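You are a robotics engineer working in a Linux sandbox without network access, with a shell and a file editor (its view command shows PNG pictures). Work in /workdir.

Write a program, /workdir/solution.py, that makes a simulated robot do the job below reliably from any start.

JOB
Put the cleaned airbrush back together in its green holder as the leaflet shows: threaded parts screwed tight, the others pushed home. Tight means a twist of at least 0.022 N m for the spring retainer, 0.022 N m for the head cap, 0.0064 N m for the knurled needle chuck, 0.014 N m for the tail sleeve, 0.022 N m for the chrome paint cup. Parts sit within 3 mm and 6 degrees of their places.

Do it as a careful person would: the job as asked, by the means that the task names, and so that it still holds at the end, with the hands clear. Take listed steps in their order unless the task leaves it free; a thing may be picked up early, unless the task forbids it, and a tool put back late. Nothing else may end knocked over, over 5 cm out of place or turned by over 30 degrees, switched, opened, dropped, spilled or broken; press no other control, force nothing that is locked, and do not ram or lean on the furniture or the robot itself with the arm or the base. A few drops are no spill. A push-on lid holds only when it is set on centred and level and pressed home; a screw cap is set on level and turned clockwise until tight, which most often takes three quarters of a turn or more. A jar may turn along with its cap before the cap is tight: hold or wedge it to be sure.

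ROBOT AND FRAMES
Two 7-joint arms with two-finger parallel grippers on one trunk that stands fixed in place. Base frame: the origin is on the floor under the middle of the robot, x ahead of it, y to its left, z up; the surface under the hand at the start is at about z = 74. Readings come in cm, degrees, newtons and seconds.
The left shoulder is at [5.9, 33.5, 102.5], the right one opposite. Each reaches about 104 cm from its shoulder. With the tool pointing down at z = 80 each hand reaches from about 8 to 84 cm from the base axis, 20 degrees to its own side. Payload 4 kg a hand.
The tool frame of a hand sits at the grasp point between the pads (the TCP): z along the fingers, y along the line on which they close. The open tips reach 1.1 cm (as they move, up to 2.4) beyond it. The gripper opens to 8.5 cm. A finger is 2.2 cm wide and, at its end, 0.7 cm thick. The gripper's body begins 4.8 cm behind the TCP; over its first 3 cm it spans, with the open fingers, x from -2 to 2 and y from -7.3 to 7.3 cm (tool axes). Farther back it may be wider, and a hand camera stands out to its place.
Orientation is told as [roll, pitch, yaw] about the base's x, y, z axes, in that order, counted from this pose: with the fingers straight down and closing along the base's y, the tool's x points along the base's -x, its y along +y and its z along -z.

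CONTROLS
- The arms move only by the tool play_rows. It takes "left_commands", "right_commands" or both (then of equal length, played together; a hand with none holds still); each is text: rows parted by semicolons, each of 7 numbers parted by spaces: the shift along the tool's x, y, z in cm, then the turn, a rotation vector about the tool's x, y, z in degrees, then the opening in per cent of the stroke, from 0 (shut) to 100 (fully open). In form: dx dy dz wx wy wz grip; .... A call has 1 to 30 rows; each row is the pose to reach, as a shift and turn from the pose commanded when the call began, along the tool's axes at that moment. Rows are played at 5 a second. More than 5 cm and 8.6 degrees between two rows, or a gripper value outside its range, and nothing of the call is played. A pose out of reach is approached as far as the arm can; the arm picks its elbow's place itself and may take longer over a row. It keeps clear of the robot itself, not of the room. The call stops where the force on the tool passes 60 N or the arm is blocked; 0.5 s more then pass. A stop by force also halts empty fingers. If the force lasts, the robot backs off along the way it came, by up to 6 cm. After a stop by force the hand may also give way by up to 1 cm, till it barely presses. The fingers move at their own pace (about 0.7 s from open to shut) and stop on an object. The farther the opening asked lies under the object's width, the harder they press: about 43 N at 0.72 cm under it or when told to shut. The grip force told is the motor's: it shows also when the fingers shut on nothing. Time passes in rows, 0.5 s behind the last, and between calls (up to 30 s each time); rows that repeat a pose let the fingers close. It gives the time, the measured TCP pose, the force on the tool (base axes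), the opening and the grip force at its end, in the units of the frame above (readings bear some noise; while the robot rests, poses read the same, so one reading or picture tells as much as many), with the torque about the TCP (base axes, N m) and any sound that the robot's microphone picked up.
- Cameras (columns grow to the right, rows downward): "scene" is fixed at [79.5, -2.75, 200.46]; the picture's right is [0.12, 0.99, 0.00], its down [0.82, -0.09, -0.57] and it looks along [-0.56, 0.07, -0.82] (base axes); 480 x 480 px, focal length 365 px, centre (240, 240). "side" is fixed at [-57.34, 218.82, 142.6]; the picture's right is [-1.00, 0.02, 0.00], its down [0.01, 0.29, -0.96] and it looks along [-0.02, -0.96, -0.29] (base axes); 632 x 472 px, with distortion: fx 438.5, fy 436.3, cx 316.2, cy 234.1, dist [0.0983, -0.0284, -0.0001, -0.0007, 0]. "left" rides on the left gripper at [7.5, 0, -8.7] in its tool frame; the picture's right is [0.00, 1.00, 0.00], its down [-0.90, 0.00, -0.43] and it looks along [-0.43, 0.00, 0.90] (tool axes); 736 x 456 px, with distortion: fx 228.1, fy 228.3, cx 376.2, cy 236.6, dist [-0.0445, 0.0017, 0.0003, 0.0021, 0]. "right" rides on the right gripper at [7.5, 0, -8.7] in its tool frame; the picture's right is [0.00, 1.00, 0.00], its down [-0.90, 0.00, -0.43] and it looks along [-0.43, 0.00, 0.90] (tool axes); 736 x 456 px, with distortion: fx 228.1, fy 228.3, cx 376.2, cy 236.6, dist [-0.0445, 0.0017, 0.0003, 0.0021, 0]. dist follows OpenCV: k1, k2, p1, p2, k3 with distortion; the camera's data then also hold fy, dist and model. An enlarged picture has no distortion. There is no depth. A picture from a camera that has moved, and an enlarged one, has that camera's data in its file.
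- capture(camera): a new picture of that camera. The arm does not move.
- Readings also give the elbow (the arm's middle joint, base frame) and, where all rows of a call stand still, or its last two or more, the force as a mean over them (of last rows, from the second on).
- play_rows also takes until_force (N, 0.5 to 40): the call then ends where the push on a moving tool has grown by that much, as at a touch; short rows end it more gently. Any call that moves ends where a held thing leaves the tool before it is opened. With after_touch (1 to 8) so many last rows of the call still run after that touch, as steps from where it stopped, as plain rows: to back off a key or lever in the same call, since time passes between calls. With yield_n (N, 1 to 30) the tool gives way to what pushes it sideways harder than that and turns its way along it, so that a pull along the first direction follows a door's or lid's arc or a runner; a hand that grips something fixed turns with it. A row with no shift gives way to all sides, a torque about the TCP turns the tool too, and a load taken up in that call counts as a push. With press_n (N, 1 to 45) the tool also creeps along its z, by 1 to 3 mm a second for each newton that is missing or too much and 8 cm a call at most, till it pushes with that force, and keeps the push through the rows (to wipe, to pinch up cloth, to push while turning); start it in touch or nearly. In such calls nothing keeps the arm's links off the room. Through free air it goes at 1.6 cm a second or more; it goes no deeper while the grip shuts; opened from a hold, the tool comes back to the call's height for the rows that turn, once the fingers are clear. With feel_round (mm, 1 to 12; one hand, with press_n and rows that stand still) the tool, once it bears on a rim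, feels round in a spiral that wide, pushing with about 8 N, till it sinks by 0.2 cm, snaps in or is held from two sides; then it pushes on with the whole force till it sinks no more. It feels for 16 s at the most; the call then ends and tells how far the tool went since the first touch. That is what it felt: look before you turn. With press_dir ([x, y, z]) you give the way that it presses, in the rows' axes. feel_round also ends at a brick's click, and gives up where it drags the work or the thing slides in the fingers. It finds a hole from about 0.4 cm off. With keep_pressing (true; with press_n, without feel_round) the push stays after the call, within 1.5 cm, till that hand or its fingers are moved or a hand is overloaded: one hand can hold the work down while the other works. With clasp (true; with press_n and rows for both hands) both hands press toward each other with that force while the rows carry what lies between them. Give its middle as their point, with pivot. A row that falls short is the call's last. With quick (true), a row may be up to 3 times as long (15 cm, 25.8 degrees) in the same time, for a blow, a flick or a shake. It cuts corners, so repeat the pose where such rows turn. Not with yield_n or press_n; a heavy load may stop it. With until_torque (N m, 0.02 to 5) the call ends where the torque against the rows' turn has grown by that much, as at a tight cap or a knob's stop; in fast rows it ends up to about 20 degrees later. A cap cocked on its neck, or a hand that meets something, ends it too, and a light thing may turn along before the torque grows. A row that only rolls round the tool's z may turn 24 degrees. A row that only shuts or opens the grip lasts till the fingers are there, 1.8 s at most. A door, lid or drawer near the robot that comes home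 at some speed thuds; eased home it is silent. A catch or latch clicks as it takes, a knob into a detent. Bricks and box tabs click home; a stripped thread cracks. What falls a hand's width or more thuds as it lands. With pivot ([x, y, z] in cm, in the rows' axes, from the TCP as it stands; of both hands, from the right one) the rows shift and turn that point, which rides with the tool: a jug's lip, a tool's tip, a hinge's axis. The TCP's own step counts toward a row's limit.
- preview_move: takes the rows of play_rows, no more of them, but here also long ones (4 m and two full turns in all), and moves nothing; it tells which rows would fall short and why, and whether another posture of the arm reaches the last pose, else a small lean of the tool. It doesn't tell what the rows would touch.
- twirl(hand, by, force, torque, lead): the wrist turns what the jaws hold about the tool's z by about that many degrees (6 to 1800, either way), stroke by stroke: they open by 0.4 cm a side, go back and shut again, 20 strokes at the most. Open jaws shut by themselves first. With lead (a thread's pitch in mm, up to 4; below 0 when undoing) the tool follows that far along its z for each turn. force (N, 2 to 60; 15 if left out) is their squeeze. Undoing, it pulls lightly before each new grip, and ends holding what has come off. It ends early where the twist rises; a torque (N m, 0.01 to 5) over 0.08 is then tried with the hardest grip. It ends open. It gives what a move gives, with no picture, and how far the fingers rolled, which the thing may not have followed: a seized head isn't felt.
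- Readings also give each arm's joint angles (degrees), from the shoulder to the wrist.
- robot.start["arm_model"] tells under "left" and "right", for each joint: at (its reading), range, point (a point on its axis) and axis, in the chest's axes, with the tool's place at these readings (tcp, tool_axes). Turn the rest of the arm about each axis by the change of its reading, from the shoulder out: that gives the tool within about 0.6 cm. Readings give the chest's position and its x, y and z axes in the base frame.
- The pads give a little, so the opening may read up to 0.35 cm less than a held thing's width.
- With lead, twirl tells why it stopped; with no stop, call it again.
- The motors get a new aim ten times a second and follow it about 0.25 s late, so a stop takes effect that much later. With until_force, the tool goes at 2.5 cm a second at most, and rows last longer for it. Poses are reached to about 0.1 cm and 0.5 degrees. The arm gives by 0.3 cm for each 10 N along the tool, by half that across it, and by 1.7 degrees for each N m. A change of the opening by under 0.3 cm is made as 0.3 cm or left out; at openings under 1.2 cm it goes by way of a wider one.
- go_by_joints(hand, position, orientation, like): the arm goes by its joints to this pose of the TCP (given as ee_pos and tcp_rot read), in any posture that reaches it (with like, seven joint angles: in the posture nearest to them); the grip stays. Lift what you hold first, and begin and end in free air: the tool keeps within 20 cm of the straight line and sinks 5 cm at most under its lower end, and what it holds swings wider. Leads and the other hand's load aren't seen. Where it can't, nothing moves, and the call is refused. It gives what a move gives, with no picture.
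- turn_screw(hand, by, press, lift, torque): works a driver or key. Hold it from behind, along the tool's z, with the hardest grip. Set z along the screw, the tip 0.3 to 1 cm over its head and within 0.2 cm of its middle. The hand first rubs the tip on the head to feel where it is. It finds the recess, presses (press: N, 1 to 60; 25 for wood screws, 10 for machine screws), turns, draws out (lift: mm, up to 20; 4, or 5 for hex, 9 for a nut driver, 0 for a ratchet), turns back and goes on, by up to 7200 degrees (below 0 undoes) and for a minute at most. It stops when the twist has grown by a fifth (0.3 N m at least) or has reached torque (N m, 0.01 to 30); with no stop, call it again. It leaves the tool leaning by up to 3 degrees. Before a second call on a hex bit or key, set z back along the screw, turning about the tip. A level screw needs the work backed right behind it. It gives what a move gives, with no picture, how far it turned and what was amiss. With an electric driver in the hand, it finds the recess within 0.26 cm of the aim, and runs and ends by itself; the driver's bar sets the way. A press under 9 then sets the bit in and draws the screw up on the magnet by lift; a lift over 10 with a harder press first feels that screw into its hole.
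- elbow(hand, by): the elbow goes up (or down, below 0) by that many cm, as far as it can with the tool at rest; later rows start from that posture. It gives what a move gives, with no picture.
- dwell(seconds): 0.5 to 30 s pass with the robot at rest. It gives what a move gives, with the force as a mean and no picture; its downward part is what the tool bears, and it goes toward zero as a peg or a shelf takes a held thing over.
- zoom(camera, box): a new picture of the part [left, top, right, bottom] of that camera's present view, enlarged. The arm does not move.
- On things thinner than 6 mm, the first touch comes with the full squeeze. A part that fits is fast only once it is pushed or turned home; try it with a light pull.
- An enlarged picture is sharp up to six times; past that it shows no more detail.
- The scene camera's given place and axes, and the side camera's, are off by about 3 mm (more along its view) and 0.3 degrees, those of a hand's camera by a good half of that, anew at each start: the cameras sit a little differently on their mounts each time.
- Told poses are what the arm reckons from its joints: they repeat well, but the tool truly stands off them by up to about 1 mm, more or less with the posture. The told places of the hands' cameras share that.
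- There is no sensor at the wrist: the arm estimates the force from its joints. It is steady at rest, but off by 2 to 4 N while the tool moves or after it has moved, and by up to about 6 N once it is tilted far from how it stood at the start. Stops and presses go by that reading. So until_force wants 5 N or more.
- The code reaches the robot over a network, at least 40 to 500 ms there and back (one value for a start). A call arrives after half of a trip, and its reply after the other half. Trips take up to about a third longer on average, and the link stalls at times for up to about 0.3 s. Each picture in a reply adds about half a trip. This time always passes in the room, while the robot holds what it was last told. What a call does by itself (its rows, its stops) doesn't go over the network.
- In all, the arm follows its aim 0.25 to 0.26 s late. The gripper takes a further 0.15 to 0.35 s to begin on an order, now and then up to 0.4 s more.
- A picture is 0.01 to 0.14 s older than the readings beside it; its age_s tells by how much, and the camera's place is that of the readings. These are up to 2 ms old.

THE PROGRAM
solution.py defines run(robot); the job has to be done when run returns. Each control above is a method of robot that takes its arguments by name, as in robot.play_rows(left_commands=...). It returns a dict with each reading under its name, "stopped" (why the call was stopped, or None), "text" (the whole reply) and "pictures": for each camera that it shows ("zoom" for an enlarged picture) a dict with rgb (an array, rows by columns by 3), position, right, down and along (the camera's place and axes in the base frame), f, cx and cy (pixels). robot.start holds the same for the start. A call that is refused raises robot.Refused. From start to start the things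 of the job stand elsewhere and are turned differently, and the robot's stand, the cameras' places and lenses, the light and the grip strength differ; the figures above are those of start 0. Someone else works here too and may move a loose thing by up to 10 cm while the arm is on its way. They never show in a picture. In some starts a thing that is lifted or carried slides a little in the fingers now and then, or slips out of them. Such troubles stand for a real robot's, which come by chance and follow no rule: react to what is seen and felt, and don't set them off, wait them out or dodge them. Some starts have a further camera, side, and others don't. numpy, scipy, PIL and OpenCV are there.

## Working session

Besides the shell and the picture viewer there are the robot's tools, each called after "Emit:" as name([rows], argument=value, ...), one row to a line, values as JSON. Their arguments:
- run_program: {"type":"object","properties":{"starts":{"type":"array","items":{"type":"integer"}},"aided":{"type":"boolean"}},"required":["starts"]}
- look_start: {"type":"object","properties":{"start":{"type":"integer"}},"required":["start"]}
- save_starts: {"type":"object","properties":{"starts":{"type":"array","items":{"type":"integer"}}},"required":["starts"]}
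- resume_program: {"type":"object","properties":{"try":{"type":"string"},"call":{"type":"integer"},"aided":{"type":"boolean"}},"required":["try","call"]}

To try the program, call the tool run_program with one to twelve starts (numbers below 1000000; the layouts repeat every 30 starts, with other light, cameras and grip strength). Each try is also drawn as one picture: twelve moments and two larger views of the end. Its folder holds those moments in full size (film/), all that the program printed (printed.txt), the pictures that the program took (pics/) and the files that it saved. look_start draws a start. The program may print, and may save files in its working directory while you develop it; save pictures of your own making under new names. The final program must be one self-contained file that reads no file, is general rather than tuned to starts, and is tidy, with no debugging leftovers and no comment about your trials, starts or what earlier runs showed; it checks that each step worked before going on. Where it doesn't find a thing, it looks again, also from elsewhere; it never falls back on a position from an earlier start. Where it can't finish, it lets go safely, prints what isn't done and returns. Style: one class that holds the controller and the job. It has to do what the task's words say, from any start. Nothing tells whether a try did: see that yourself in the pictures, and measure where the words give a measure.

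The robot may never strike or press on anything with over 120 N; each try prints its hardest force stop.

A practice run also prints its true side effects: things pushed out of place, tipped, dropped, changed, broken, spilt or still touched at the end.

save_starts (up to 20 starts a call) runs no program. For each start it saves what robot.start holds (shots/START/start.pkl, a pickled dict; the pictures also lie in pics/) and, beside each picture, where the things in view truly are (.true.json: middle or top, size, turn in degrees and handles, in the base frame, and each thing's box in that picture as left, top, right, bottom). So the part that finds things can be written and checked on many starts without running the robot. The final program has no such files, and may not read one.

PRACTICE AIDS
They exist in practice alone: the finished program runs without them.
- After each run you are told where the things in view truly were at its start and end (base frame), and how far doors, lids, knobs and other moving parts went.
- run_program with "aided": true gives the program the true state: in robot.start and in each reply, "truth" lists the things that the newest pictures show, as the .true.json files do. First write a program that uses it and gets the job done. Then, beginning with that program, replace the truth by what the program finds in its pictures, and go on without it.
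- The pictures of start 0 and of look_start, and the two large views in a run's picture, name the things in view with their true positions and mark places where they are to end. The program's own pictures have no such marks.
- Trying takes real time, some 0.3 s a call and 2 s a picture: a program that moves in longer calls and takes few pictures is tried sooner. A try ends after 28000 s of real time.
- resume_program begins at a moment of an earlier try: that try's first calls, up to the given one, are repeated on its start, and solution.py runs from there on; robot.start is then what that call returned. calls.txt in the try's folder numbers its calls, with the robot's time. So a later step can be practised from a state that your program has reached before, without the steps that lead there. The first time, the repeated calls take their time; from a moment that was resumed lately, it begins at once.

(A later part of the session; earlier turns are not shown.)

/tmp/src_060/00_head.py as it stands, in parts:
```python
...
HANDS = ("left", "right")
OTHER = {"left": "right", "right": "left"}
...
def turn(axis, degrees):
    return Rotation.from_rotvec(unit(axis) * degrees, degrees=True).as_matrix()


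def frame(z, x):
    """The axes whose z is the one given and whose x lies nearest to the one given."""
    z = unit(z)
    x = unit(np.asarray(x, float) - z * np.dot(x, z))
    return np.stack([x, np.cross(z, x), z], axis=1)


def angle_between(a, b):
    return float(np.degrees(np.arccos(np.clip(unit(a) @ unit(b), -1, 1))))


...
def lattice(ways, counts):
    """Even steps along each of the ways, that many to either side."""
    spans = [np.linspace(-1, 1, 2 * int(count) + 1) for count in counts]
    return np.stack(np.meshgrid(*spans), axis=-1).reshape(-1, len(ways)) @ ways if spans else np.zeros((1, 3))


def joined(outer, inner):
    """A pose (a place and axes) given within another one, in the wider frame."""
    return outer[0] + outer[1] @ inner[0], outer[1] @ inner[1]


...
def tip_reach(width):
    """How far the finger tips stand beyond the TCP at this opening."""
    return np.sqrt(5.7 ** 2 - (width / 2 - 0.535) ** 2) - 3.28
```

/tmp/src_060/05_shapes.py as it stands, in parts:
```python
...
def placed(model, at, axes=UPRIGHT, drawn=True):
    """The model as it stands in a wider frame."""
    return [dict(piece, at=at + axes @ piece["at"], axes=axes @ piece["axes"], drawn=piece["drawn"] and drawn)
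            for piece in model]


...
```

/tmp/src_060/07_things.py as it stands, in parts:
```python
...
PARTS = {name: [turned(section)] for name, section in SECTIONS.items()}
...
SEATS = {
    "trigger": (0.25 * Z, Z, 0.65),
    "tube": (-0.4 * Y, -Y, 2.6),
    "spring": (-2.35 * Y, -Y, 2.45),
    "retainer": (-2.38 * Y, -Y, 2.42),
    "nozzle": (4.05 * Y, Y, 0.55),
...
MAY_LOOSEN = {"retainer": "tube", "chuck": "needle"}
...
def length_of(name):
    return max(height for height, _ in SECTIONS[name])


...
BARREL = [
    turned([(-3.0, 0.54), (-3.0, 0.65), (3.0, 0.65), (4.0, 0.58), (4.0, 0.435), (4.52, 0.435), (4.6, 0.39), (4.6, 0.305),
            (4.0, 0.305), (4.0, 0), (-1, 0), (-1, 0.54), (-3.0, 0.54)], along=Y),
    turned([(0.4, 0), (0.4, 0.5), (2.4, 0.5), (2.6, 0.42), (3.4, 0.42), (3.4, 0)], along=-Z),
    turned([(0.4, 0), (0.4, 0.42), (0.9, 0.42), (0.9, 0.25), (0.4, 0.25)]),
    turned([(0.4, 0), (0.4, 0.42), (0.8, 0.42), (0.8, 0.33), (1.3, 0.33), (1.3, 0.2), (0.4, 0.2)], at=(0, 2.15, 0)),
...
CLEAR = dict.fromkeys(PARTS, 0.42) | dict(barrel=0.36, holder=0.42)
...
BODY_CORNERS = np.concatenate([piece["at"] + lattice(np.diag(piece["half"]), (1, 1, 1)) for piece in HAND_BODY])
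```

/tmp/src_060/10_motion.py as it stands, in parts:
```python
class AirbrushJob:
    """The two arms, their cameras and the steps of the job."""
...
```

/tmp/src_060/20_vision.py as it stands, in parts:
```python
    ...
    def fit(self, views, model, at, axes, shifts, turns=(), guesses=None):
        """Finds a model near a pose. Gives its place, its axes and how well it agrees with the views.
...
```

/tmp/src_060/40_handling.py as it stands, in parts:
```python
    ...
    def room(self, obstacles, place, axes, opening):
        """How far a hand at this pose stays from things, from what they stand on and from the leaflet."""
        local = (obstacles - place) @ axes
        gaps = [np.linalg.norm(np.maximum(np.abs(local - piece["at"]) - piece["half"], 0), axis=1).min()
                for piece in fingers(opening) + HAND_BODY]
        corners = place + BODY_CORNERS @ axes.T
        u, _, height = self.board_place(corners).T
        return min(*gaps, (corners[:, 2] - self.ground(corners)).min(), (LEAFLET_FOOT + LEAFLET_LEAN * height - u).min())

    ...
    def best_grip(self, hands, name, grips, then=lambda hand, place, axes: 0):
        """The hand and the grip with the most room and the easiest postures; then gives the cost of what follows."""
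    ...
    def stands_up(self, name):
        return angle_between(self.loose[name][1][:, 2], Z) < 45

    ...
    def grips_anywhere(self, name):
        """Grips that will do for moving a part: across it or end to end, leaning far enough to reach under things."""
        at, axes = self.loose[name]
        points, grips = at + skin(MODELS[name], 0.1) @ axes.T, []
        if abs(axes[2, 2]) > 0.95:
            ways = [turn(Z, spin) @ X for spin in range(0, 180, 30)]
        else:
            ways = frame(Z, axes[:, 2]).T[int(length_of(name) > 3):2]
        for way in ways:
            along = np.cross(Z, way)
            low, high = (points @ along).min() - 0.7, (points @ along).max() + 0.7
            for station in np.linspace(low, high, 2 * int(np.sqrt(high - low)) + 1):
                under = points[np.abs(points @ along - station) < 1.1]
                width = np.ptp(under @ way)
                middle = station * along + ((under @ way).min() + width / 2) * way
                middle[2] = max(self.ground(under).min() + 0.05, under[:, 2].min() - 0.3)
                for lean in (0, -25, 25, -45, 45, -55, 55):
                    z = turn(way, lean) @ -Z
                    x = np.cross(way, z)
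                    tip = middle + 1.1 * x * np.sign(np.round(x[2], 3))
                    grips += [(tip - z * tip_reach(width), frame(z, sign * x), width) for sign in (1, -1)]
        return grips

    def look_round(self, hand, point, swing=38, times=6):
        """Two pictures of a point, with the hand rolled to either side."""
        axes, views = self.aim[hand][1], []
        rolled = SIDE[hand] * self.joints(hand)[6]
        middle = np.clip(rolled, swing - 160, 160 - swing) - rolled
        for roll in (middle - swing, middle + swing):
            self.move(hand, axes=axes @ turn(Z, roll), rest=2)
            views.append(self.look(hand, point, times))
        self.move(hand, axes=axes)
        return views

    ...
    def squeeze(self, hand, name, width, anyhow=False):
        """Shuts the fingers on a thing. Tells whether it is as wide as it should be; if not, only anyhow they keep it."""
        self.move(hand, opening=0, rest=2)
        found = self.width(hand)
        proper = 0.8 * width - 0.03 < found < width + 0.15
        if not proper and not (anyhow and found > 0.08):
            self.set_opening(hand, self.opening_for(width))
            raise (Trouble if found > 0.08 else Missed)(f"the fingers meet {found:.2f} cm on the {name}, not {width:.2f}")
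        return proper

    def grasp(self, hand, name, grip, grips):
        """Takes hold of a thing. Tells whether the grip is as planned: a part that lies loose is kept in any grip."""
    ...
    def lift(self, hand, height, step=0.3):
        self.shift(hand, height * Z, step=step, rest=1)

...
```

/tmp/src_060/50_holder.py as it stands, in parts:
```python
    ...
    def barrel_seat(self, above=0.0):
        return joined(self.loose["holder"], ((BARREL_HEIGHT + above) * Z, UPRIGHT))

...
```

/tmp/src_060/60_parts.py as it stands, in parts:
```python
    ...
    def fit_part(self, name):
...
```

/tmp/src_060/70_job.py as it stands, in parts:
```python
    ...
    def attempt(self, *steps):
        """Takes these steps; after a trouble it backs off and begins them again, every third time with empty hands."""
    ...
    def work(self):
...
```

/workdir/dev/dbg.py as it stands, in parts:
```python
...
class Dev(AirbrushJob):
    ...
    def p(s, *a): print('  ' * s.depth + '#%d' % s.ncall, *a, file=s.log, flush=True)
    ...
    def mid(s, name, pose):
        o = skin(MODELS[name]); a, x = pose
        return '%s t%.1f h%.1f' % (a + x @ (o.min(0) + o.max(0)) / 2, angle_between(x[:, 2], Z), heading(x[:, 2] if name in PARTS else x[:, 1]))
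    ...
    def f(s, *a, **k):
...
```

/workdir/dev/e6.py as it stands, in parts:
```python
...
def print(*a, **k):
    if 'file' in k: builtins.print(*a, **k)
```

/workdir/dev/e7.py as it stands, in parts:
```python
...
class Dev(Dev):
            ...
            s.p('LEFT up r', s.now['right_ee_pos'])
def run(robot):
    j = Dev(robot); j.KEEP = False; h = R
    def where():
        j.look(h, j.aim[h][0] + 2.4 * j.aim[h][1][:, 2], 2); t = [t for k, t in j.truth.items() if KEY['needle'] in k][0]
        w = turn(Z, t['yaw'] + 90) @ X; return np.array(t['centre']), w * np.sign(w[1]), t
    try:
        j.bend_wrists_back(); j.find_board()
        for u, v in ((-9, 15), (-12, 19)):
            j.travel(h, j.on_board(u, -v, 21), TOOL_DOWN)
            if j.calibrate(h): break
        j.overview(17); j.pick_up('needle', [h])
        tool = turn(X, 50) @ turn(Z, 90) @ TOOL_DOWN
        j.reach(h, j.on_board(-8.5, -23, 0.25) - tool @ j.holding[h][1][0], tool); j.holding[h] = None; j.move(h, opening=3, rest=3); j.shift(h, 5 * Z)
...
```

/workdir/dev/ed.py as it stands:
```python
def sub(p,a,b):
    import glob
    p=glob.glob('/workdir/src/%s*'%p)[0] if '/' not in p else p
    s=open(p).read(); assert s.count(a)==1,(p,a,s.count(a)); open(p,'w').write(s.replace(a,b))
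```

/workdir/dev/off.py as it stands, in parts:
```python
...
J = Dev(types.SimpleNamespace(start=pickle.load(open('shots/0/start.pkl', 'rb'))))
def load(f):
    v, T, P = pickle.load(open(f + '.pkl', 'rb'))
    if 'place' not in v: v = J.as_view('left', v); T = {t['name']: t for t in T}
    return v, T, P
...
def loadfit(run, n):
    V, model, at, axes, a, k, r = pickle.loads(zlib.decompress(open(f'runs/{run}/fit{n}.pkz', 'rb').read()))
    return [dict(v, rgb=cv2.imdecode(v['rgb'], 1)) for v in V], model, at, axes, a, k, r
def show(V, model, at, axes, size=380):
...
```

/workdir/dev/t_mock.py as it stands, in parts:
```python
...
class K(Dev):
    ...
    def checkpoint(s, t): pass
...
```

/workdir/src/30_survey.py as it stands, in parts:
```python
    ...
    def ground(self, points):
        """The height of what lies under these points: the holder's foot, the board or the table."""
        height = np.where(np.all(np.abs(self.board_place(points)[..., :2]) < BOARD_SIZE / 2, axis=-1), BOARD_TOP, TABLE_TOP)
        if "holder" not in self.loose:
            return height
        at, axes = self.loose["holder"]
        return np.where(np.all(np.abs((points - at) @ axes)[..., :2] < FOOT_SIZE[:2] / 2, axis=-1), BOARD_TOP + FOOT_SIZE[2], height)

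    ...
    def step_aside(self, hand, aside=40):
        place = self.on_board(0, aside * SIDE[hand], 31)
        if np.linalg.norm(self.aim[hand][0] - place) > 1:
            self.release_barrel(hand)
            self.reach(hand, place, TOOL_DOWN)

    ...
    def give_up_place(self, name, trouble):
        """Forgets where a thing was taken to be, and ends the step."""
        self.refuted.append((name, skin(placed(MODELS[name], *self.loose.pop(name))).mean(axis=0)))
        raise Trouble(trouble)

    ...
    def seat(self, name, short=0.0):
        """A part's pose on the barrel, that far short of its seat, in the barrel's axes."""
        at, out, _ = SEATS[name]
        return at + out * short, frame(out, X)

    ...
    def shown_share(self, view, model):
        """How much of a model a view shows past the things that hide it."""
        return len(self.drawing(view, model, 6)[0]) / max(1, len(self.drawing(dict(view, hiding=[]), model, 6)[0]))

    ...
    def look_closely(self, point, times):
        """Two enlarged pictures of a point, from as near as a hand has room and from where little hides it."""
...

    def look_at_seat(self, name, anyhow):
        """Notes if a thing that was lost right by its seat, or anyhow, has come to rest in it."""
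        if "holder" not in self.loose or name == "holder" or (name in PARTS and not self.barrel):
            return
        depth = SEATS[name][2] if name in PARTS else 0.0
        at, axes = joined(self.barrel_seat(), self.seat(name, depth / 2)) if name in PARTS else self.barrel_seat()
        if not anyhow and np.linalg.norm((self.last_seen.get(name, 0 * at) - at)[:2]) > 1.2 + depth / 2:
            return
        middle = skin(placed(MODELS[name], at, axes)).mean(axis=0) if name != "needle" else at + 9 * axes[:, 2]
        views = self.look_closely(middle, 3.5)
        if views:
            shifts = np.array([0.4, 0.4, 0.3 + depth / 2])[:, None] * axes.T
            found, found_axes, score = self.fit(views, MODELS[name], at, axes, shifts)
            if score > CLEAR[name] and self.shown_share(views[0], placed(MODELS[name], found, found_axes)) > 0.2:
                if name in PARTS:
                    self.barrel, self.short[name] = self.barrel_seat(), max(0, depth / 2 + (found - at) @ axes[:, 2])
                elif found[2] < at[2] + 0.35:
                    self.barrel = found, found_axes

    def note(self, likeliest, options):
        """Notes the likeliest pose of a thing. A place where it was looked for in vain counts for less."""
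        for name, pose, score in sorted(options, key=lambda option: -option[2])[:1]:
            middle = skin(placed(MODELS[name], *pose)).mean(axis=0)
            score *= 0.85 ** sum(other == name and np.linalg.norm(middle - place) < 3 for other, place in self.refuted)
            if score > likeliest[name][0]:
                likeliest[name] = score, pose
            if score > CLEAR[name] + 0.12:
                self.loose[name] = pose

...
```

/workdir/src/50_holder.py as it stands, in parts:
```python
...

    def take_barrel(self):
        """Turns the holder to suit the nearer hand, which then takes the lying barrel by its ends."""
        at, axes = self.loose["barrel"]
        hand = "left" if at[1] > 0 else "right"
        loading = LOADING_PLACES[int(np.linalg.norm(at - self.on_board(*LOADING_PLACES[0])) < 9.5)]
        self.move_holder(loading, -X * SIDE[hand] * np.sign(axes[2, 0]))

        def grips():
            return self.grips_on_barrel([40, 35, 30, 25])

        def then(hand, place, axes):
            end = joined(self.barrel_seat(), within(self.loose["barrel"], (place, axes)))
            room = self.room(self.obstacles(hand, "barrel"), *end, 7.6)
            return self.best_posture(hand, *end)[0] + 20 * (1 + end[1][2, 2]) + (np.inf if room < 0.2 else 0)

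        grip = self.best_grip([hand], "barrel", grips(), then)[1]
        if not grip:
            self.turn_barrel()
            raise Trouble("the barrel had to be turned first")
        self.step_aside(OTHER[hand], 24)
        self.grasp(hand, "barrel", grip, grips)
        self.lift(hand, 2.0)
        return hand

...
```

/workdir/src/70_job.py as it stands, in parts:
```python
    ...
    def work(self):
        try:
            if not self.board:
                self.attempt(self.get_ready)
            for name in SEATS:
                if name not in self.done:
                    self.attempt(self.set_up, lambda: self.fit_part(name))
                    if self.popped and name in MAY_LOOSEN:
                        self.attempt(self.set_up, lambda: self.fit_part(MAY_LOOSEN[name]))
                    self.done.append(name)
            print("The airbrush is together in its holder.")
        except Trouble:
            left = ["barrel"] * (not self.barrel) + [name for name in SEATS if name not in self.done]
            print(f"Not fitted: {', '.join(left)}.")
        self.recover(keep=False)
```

```bash
cd /workdir && for s in 9 10 8; do echo == $s; grep -h "down r \|shut r\| up r\|VARIANT\|NOW\|dragged\|Error\|TROUBLE\|Trouble" runs/062_start$s/log.txt | cut -c1-130; done
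```

```text
== 9
#58 down r [43.55, -30.78, 77.24] F [-2.4 -0.3 20.8] w 1.52 1
#59 shut r [43.42, -30.78, 77.25] F [-3.9  0.5 22. ] w 0.48 4
#60 LEFT up r [43.5, -30.81, 77.52]
#60 up r [43.5, -30.81, 77.52] F [ 2.1 -0.1  0.8] w 0.0 31
#61 VARIANT (0, 0, 0, 22) was [ 43.5 -30.8  75. ] true [43.7, -30.8, 75.0] y-180 t90
#73 down r [43.73, -30.81, 77.47] F [-0.8  0.3  1.1] w 1.47 0
#74 shut r [43.73, -30.81, 77.46] F [-0.8  0.3  1.1] w 0.0 32
#75 up r [43.71, -30.78, 78.95] F [ 2.  -0.6  0.4] w 0.0 31
#76 VARIANT (0, 0, 0, -1) was [ 43.7 -30.8  75. ] true [43.7, -30.8, 75.0] y-180 t90
#91 down r [43.74, -30.78, 77.27] F [1.6 1.4 5.6] w 1.47 0
#92 shut r [43.71, -30.81, 77.3] F [-0.4  0.4 10.2] w 0.0 29
#93 LEFT up r [43.68, -30.81, 78.05]
#93 up r [43.68, -30.81, 78.05] F [ 0.6 -0.2 -0.2] w 0.0 32
#94 VARIANT press was [ 43.7 -30.8  75. ] true [43.8, -30.8, 75.0] y-180 t90
#113 down r [43.85, -30.75, 77.26] F [-3.1  1.8 30.9] w 1.56 2
#114 LEFT up r [43.98, -30.79, 77.31]
#114 shut r [43.98, -30.79, 77.31] F [-4.7  0.7 31.3] w 0.0 28
#115 up r [43.89, -30.83, 78.73] F [0.9 0.2 0. ] w 0.0 28
#116 VARIANT (0, 0, 0, 38) was [ 43.8 -30.8  75. ] true [43.8, -30.8, 75.0] y-180 t90
#128 down r [43.77, -30.78, 77.33] F [ 2.4 -0.9  2.2] w 0.0 32
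#129 dragged r [43.78, -28.34, 77.32] F [ 0.1 -2.5  4. ] w 0.0 29
#130 NOW true [43.9, -30.8, 75.0] y0 t90 was [ 43.8 -30.8  75. ]
#131 dragged r [45.33, -28.25, 77.26] F [ 1.4 -1.1  0.7] w 0.0 31
#132 NOW true [44.6, -30.8, 75.0] y-180 t90 was [ 43.8 -30.8  75. ]
#132 shut r [45.33, -28.25, 77.26] F [ 1.4 -1.1  0.7] w 0.0 31
#133 up r [45.29, -28.3, 78.78] F [ 2.3 -1.8 -0.9] w 0.0 31
#134 VARIANT drag was [ 43.8 -30.8  75. ] true [44.6, -30.8, 75.0] y-180 t90
#143 SystemError('time is up')
== 10
#62 down r [33.4, -34.76, 77.08] F [-0.9 -0.1  6.7] w 1.48 0
#64 shut r [33.4, -34.73, 77.13] F [-0.4  0.4  7.1] w 0.0 38
#66 LEFT up r [33.43, -34.78, 77.75]
#66 up r [33.43, -34.78, 77.75] F [0.7 1.2 0.2] w 0.0 39
#67 VARIANT (55, 0, 0, 4) was [ 33.5 -30.8  75. ] true [33.6, -30.8, 75.0] y-1 t90
#98 down r [33.53, -34.97, 76.9] F [ 0.6 -0.1 12.2] w 1.48 0
#100 shut r [33.59, -34.88, 76.94] F [ 1.5  0.6 12.2] w 0.0 38
#102 LEFT up r [33.52, -34.9, 77.78]
#102 up r [33.52, -34.9, 77.78] F [ 0.9  1.3 -0.4] w 0.0 39
#103 VARIANT (62, 0, 0, 10) was [ 33.6 -30.8  75. ] true [33.7, -30.8, 75.0] y0 t90
#124 down r [33.71, -34.53, 77.3] F [ 0.5 -1.3 22.3] w 1.48 0
#125 shut r [33.8, -34.44, 77.28] F [ 1.9 -0.7 22.9] w 0.0 38
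#126 LEFT up r [33.7, -34.55, 77.96]
#126 up r [33.7, -34.55, 77.96] F [ 0.4  1.2 -1. ] w 0.0 38
#127 VARIANT (45, 0, 0, 22) was [ 33.7 -30.8  75. ] true [33.8, -30.8, 75.0] y1 t90
#145 SystemError('time is up')
== 8
#53 down r [33.74, -30.99, 77.42] F [ 0.4 -0.8  6.4] w 1.48 0
#54 shut r [33.66, -31.01, 77.35] F [ 1.4 -1.   4.3] w 0.0 26
#55 LEFT up r [33.6, -31.02, 77.94]
#55 up r [33.6, -31.02, 77.94] F [ 0.6 -0.6 -0.2] w 0.0 29
#56 VARIANT (0, 6, 0, 6) was [ 33.4 -31.   75. ] true [33.4, -31.0, 75.0] y0 t90
#70 down r [33.43, -31.0, 77.33] F [0.9 0.1 6.7] w 1.48 0
#71 shut r [33.39, -31.02, 77.33] F [ 1.4 -1.9  7.5] w 0.48 5
#72 LEFT up r [33.41, -30.96, 78.01]
#72 up r [33.41, -30.96, 78.01] F [ 0.2 -1.5  0.1] w 0.0 29
#73 VARIANT (0, 0, 15, 5) was [ 33.4 -31.   75. ] true [33.4, -31.0, 75.0] y2 t90
#90 down r [33.51, -33.25, 77.41] F [ 0.8 -0.5 18. ] w 1.52 0
#91 shut r [33.47, -33.26, 77.4] F [-1.9 -0.8 17.3] w 0.0 25
#92 LEFT up r [33.47, -33.26, 78.18]
#92 up r [33.47, -33.26, 78.18] F [ 0.2 -0.7 -1.7] w 0.0 30
#93 VARIANT (6, 0, 0, 12) was [ 33.4 -31.   75. ] true [33.4, -31.0, 75.0] y1 t90
#104 down r [33.41, -30.99, 77.37] F [ 0.5 -2.1  1.5] w 0.0 28
#105 dragged r [33.37, -28.57, 77.37] F [ 1.  -3.5  2.9] w 0.0 26
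#106 NOW true [33.4, -31.0, 75.0] y1 t90 was [ 33.4 -31.   75. ]
#107 dragged r [34.82, -28.49, 77.31] F [ 1.3 -0.6  0.3] w 0.0 28
#108 NOW true [34.0, -31.0, 75.0] y-179 t90 was [ 33.4 -31.   75. ]
#108 shut r [34.82, -28.49, 77.31] F [ 1.3 -0.6  0.3] w 0.0 28
#109 up r [34.88, -28.45, 78.86] F [ 0.6 -1.  -0.4] w 0.0 29
#110 VARIANT drag was [ 33.4 -31.   75. ] true [34.0, -31.0, 75.0] y-179 t90
#129 down r [34.53, -31.02, 77.28] F [ 4.1 -1.6 20.1] w 1.48 4
#130 shut r [34.51, -31.02, 77.32] F [ 4.8 -1.4 21.7] w 0.0 26
#131 LEFT up r [34.04, -31.02, 77.75]
#131 up r [34.04, -31.02, 77.75] F [ 0.9 -0.5  0. ] w 0.0 29
#132 VARIANT (0, 3, 0, 20) was [ 34. -31.  75.] true [34.1, -31.0, 75.0] y-179 t90
#147 SystemError('time is up')
```

```bash
cd /workdir && python3 - <<'E'
exec(open('dev/ed.py').read())
sub('40_', '''        corners = place + BODY_CORNERS @ axes.T
''', '''        tips = place + (lattice(np.array([1.1 * X, (opening / 2 + 0.7) * Y]), (1, 1)) + tip_reach(opening) * Z) @ axes.T
        if (tips[:, 2] - self.ground(tips)).min() < -0.3:
            return 0.0
        corners = place + BODY_CORNERS @ axes.T
''')
s = open('src/40_handling.py').read()
a, b = s.index("            low, high = (points @ along).min() - 0.7"), s.index("    def look_round")
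s = s[:a] + '''            middle = ((points @ along).min() + (points @ along).max()) / 2
            span = 0.75 + abs(along @ axes[:, 2]) * (length_of(name) / 2 - 0.15)
            stations = middle + np.linspace(-span, span, 2 * int(np.sqrt(2 * span)) + 3)
            for station, lean in itertools.product(stations, (0, -25, 25, -45, 45, -55, 55)):
                under, z = points[np.abs(points @ along - station) < 1.1], turn(way, lean) @ -Z
                x, lowest = np.cross(way, z), max(self.ground(under).min() + 0.05, under[:, 2].min() - 0.3)
                tip = station * along + lowest * Z + 1.1 * x * np.sign(np.round(x[2], 3))
                aside, behind = np.abs((points - tip) @ x), (tip - points) @ z
                met, well_met = points[(aside < 1.1) & (behind > 0.1)] @ way, points[(aside < 0.85) & (behind > 0.25)] @ way
                if len(well_met) and np.ptp(well_met) > max(0.35, np.ptp(met) - 0.06):
                    width = np.ptp(met)
                    place = tip + (met.min() + width / 2) * way - z * tip_reach(width)
                    grips += [(place, frame(z, sign * x), width) for sign in (1, -1)]
        return grips

''' + s[b:]
open('src/40_handling.py', 'w').write(s)
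sub('40_', "proper = 0.8 * width - 0.03 < found < width + 0.15", 'proper = (0.55 if name == "nozzle" else 0.8) * width - 0.03 < found < width + 0.15')
s = open('src/30_survey.py').read()
a, b = s.index("    def look_at_seat"), s.index("    def note(")
s = s[:a] + '''    def look_on_holder(self):
        """Notes if the barrel has come to rest on the holder: in its seat, or askew."""
        at, axes = self.barrel_seat()
        views = self.look_closely(at, 2.5)
        if views:
            guesses = [(at + 0.7 * Z, axes @ turn(X, pitch) @ turn(Y, roll)) for pitch in range(-36, 37, 6) for roll in (-20, 0, 20)]
            found, found_axes, score = self.fit(views, BARREL, at, axes, [[0.6], [2.0], [1.2]] * axes.T, 6 * axes.T, guesses)
            if score > CLEAR["barrel"] and found[2] < at[2] + 0.35 and angle_between(found_axes[:, 2], Z) < 8:
                self.barrel = found, found_axes
            elif score > CLEAR["barrel"]:
                self.loose["barrel"] = found, found_axes

    def look_at_seat(self, name, anyhow):
        """Notes if a thing that was lost right by its seat, or anyhow, has come to rest in it."""
        if "holder" not in self.loose or name == "holder" or (name in PARTS and not self.barrel):
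            return
        depth = SEATS[name][2] if name in PARTS else 6.0
        at, axes = joined(self.barrel_seat(), self.seat(name, depth / 2)) if name in PARTS else self.barrel_seat()
        if not anyhow and np.linalg.norm((self.last_seen.get(name, 0 * at) - at)[:2]) > 1.2 + depth / 2:
            return
        if name == "barrel":
            return self.look_on_holder()
        views = self.look_closely(at + axes[:, 2] * (9 if name == "needle" else length_of(name) / 2), 3.5)
        if views:
            found, found_axes, score = self.fit(views, PARTS[name], at, axes, [[0.4], [0.4], [0.3 + depth / 2]] * axes.T)
            if score > CLEAR[name] and self.shown_share(views[0], placed(PARTS[name], found, found_axes)) > 0.2:
                self.barrel, self.short[name] = self.barrel_seat(), max(0, depth / 2 + (found - at) @ axes[:, 2])

''' + s[b:]
open('src/30_survey.py', 'w').write(s)
sub('50_', '''    def take_barrel(self):
        """Turns the holder to suit the nearer hand, which then takes the lying barrel by its ends."""
        at, axes = self.loose["barrel"]
''', '''    def take_barrel_off(self):
        """Lifts the barrel, by its sides, where it lies askew on the holder."""
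        def grips():
            at, axes = self.loose["barrel"]
            return [(at + axes @ [0, along, 1.85], frame(-axes[:, 2], sign * axes[:, 1]), 1.3)
                    for along in (0.5, 1.2, -0.3) for sign in (1, -1)]

        hand, grip = self.best_grip(HANDS, "barrel", grips())
        if not hand:
            self.give_up_place("barrel", "no hand can take the barrel off the holder")
        self.step_aside(OTHER[hand], 24)
        self.grasp(hand, "barrel", grip, grips)
        self.lift(hand, 4.0)
        return hand

    def take_barrel(self):
        """Turns the holder to suit the nearer hand, which then takes the lying barrel by its ends."""
        if self.stands_up("barrel"):
            return self.take_barrel_off()
        at, axes = self.loose["barrel"]
''')
sub('70_', '''            if not self.board:
                self.attempt(self.get_ready)
            for name in SEATS:
                if name not in self.done:
                    self.attempt(self.set_up, lambda: self.fit_part(name))
                    if self.popped and name in MAY_LOOSEN:
                        self.attempt(self.set_up, lambda: self.fit_part(MAY_LOOSEN[name]))
                    self.done.append(name)
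''', '''            self.attempt(self.get_ready)
            for name in SEATS:
                self.attempt(self.set_up, lambda: self.fit_part(name))
                if self.popped and name in MAY_LOOSEN:
                    self.attempt(self.set_up, lambda: self.fit_part(MAY_LOOSEN[name]))
                self.done.append(name)
''')
open('src/90_run.py', 'w').write('\n\ndef run(robot):\n    AirbrushJob(robot).work()\n')
open('dev/e8.py', 'w').write('''LIMIT = 11300
def run(robot):
    j = Dev(robot)
    try: j.work()
    except SystemError: print('time limit of the test; not done', [n for n in SEATS if n not in j.done])
    except BaseException: j.p(traceback.format_exc()); raise
    finally: j.checkpoint('end')
''')
E
cat > dev/t_b.py <<'E'
exec(open('/workdir/dev/off.py').read())
import re
IM = []
for run in ('060_start15', '060_start19'):
    for call, n in [(int(m[1]), int(m[2])) for m in re.finditer(r'#(\d+) fit(\d+) look_at_seat', open(f'runs/{run}/log.txt').read())][:2]:
        k = max(int(f.split('_')[-1][:-4]) for f in glob.glob(f'runs/{run}/state_*.pkl') if int(f.split('_')[-1][:-4]) <= call)
        J.__dict__.update(pickle.load(open(f'runs/{run}/state_{k}.pkl', 'rb'))); J.loose.pop('barrel', None); J.pose = lambda h: J.aim[h]
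        V = loadfit(run, n)[0]; J.look_closely = lambda *a: V; f0 = AirbrushJob.fit; got = []; t = time.time()
        J.fit = lambda *a, **k: got.append(f0(J, *a, **k)) or got[-1]
        J.look_on_holder(); r = got[-1]
        print(run, n, 's%.2f' % r[2], J.mid('barrel', r[:2]), 'barrel' in J.loose, '%.0fs' % (time.time() - t), end=' '); IM += show(V, BARREL, *r[:2], size=260)
        J.step_aside = lambda *a: 0; J.grasp = lambda h, n, g, gs: print(h, g[0], end=''); J.lift = lambda *a: print()
        try: 'barrel' in J.loose and J.take_barrel_off()
        except Trouble as t: print(t)
cv2.imwrite('v/a.png', np.vstack([np.hstack(IM[:4]), np.hstack(IM[4:8])]))
E
cat > dev/t_g.py <<'E'
exec(open('/workdir/dev/off.py').read())
for run, call, name in (('060_start6', 636, 'retainer'), ('060_start10', 753, 'chuck'), ('060_start11', 573, 'nozzle'), ('059_start14', 279, 'cup'), ('060_start7', 226, 'cap')):
    J.__dict__.update(pickle.load(open(max((f for f in glob.glob(f'runs/{run}/state_*.pkl') if int(f.split('_')[-1][:-4]) <= call and name in pickle.load(open(f, 'rb'))['loose']), key=lambda f: int(f.split('_')[-1][:-4])), 'rb'))); J.pose = lambda h: J.aim[h]; J.failed_grips = []
    G = J.grips_anywhere(name); h, g = J.best_grip(HANDS, name, G)
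    print(run, name, J.mid(name, J.loose[name]), len(G), h, g and (g[0] + g[1][:, 2] * 2.4, 'lean %.0f' % angle_between(g[1][:, 2], -Z), 'y', g[1][:, 1], round(g[2], 2)))
E
export OMP_NUM_THREADS=1; python3 dev/t_b.py & (python3 dev/t_g.py; timeout 60 python3 dev/t_drop.py chuck,nozzle,retainer,lid 5) > /tmp/g.txt 2>&1; wait; cat /tmp/g.txt; df -h /workdir | tail -1
```

```text
060_start15 34 s0.25 [52.65  3.18 82.51] t21.1 h359.6 False 2s 060_start15 35 s0.19 [53.44  4.62 81.44] t31.4 h356.5 False 2s 060_start19 35 s0.25 [53.66  1.2  81.6 ] t39.5 h359.6 False 2s 060_start19 36 s0.25 [54.16  1.49 81.79] t34.0 h2.7 False 2s 060_start6 retainer [37.72  8.16 75.73] t177.1 h214.8 340 left (array([37.72,  7.39, 74.97]), 'lean 0', 'y', array([1., 0., 0.]), np.float64(1.24))
060_start10 chuck [27.21  0.25 74.44] t89.1 h273.1 72 None None
060_start11 nozzle [38.84 13.44 75.34] t103.9 h38.7 32 None None
059_start14 cup [38.94 17.45 76.03] t70.0 h323.2 68 right (array([37.08, 18.85, 75.43]), 'lean 25', 'y', array([ 0.6,  0.8, -0. ]), np.float64(1.08))
060_start7 cap [30.96  5.69 75.52] t97.0 h86.3 84 left (array([30.96,  5.68, 74.97]), 'lean 0', 'y', array([ 1.  , -0.06,  0.  ]), np.float64(1.32))
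chuck ; {'ok': 3, 'ok ch0': 2} ; 2.3s
nozzle ; {'ok no25': 1, 'ok ho0 no0 ho0': 1, 'ok ho0 no15 ho0': 1, 'ok': 1, 'ok no45': 1} ; 2.2s
retainer ; {'ok': 4, 'ok ho0 re15 ho0': 1} ; 0.9s
lid ; {'ok': 2, 'ok li18': 1, 'ok li25': 1, 'ok li30': 1} ; 5.5s
/dev/vda        252G   12G   70G  15% /
```

View /workdir/v/a.png

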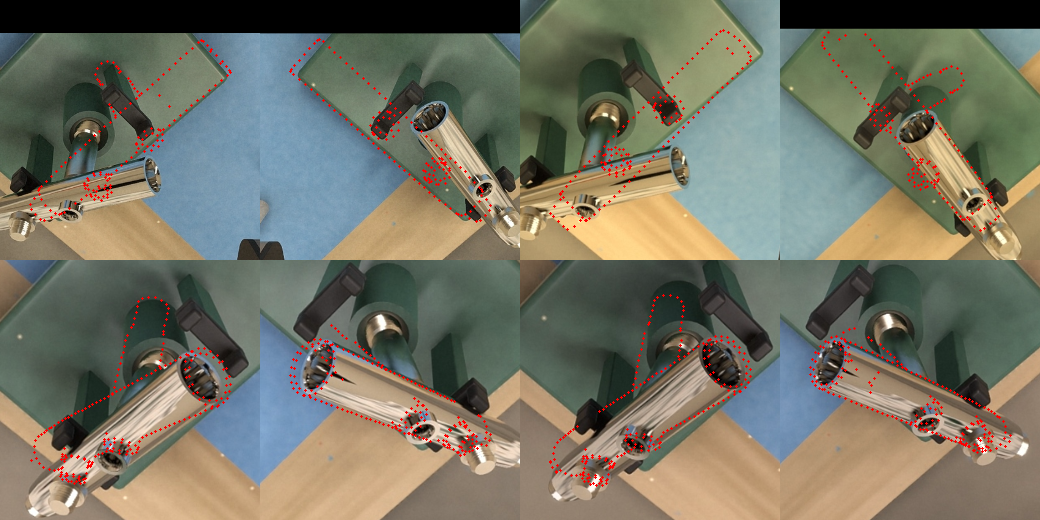

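```bash
cd /workdir; cat dev/mk.sh; cat dev/e8.py; cat src/90_run.py; cat src/70_job.py; nproc
```

```text
#!/bin/bash
# usage: mk.sh main.py [state.pkl]
cd /workdir; cat src/[0-8]*.py dev/consts.py dev/dbg.py "$1" > solution.py
if [ -n "$2" ]; then python3 -c "
import zlib,base64,sys;print('SAVED = %r' % base64.b64encode(zlib.compress(open('$2','rb').read())).decode())" >> solution.py; fi
python3 -m py_compile solution.py; python3 -m pyflakes solution.py 2>/dev/null | head
LIMIT = 11300
def run(robot):
    j = Dev(robot)
    try: j.work()
    except SystemError: print('time limit of the test; not done', [n for n in SEATS if n not in j.done])
    except BaseException: j.p(traceback.format_exc()); raise
    finally: j.checkpoint('end')


def run(robot):
    AirbrushJob(robot).work()

    # ------------------------------------------------------------------- the job

    def get_ready(self):
        self.bend_wrists_back()
        self.find_board()
        self.calibrate_cameras()

    def set_up(self):
        """Finds what is missing, puts the barrel into the holder and brings that to where the hands work."""
        self.find()
        self.clear_the_way()
        if not self.barrel:
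            self.seat_barrel()
        if "tail" not in self.done and "cup" not in self.short:
            self.move_holder(WORK_PLACE, turn(Z, WORK_SKEW) @ self.board[1][:, 1])

    def back_off(self, hand, keep):
        """Draws a hand back from its work. It keeps what it carries if that is asked and it is still there."""
        name = self.held(hand)
        self.loose.pop(name, None)
        if name == "holder":
            self.loose[name] = self.held_pose(hand)
        if name in self.short or name == "holder" or (not name and self.opening[hand] == 0):
            self.let_go(hand, 0)
        place, axes = self.aim[hand]
        if place[2] < self.clear_height(hand, axes) - 1:
            self.shift(hand, 5 * (Z if name == "barrel" else -axes[:, 2]), step=0.5)
        self.rise(hand)
        if self.held(hand) and not keep:
            spots = self.free_spots(name, LOADING_PLACES if name == "barrel" else SPARE_PLACES)
            self.step_aside(OTHER[hand])
            self.reach(hand, self.on_board(*(spots + SPARE_PLACES)[0], 19), TOOL_DOWN)
            self.put_down(hand, (spots + SPARE_PLACES)[0])
            del self.loose[name]

    def recover(self, keep):
        for hand in sorted(HANDS, key=lambda hand: hand == self.steadying):
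            try:
                self.release_barrel(hand)
                self.back_off(hand, keep)
            except Trouble as trouble:
                print(f"While backing off: {trouble}.")

    def attempt(self, *steps):
        """Takes these steps; after a trouble it backs off and begins them again, every third time with empty hands."""
        for count in range(1, ATTEMPTS + 1):
            try:
                for step in steps:
                    step()
                return
            except Trouble as trouble:
                print(f"Trouble: {trouble}.")
                self.recover(keep=count % 3 > 0 and count < ATTEMPTS)
        raise Trouble("no attempts are left")

    def work(self):
        try:
            self.attempt(self.get_ready)
            for name in SEATS:
                self.attempt(self.set_up, lambda: self.fit_part(name))
                if self.popped and name in MAY_LOOSEN:
                    self.attempt(self.set_up, lambda: self.fit_part(MAY_LOOSEN[name]))
                self.done.append(name)
            print("The airbrush is together in its holder.")
        except Trouble:
            left = ["barrel"] * (not self.barrel) + [name for name in SEATS if name not in self.done]
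            print(f"Not fitted: {', '.join(left)}.")
        self.recover(keep=False)
2
```

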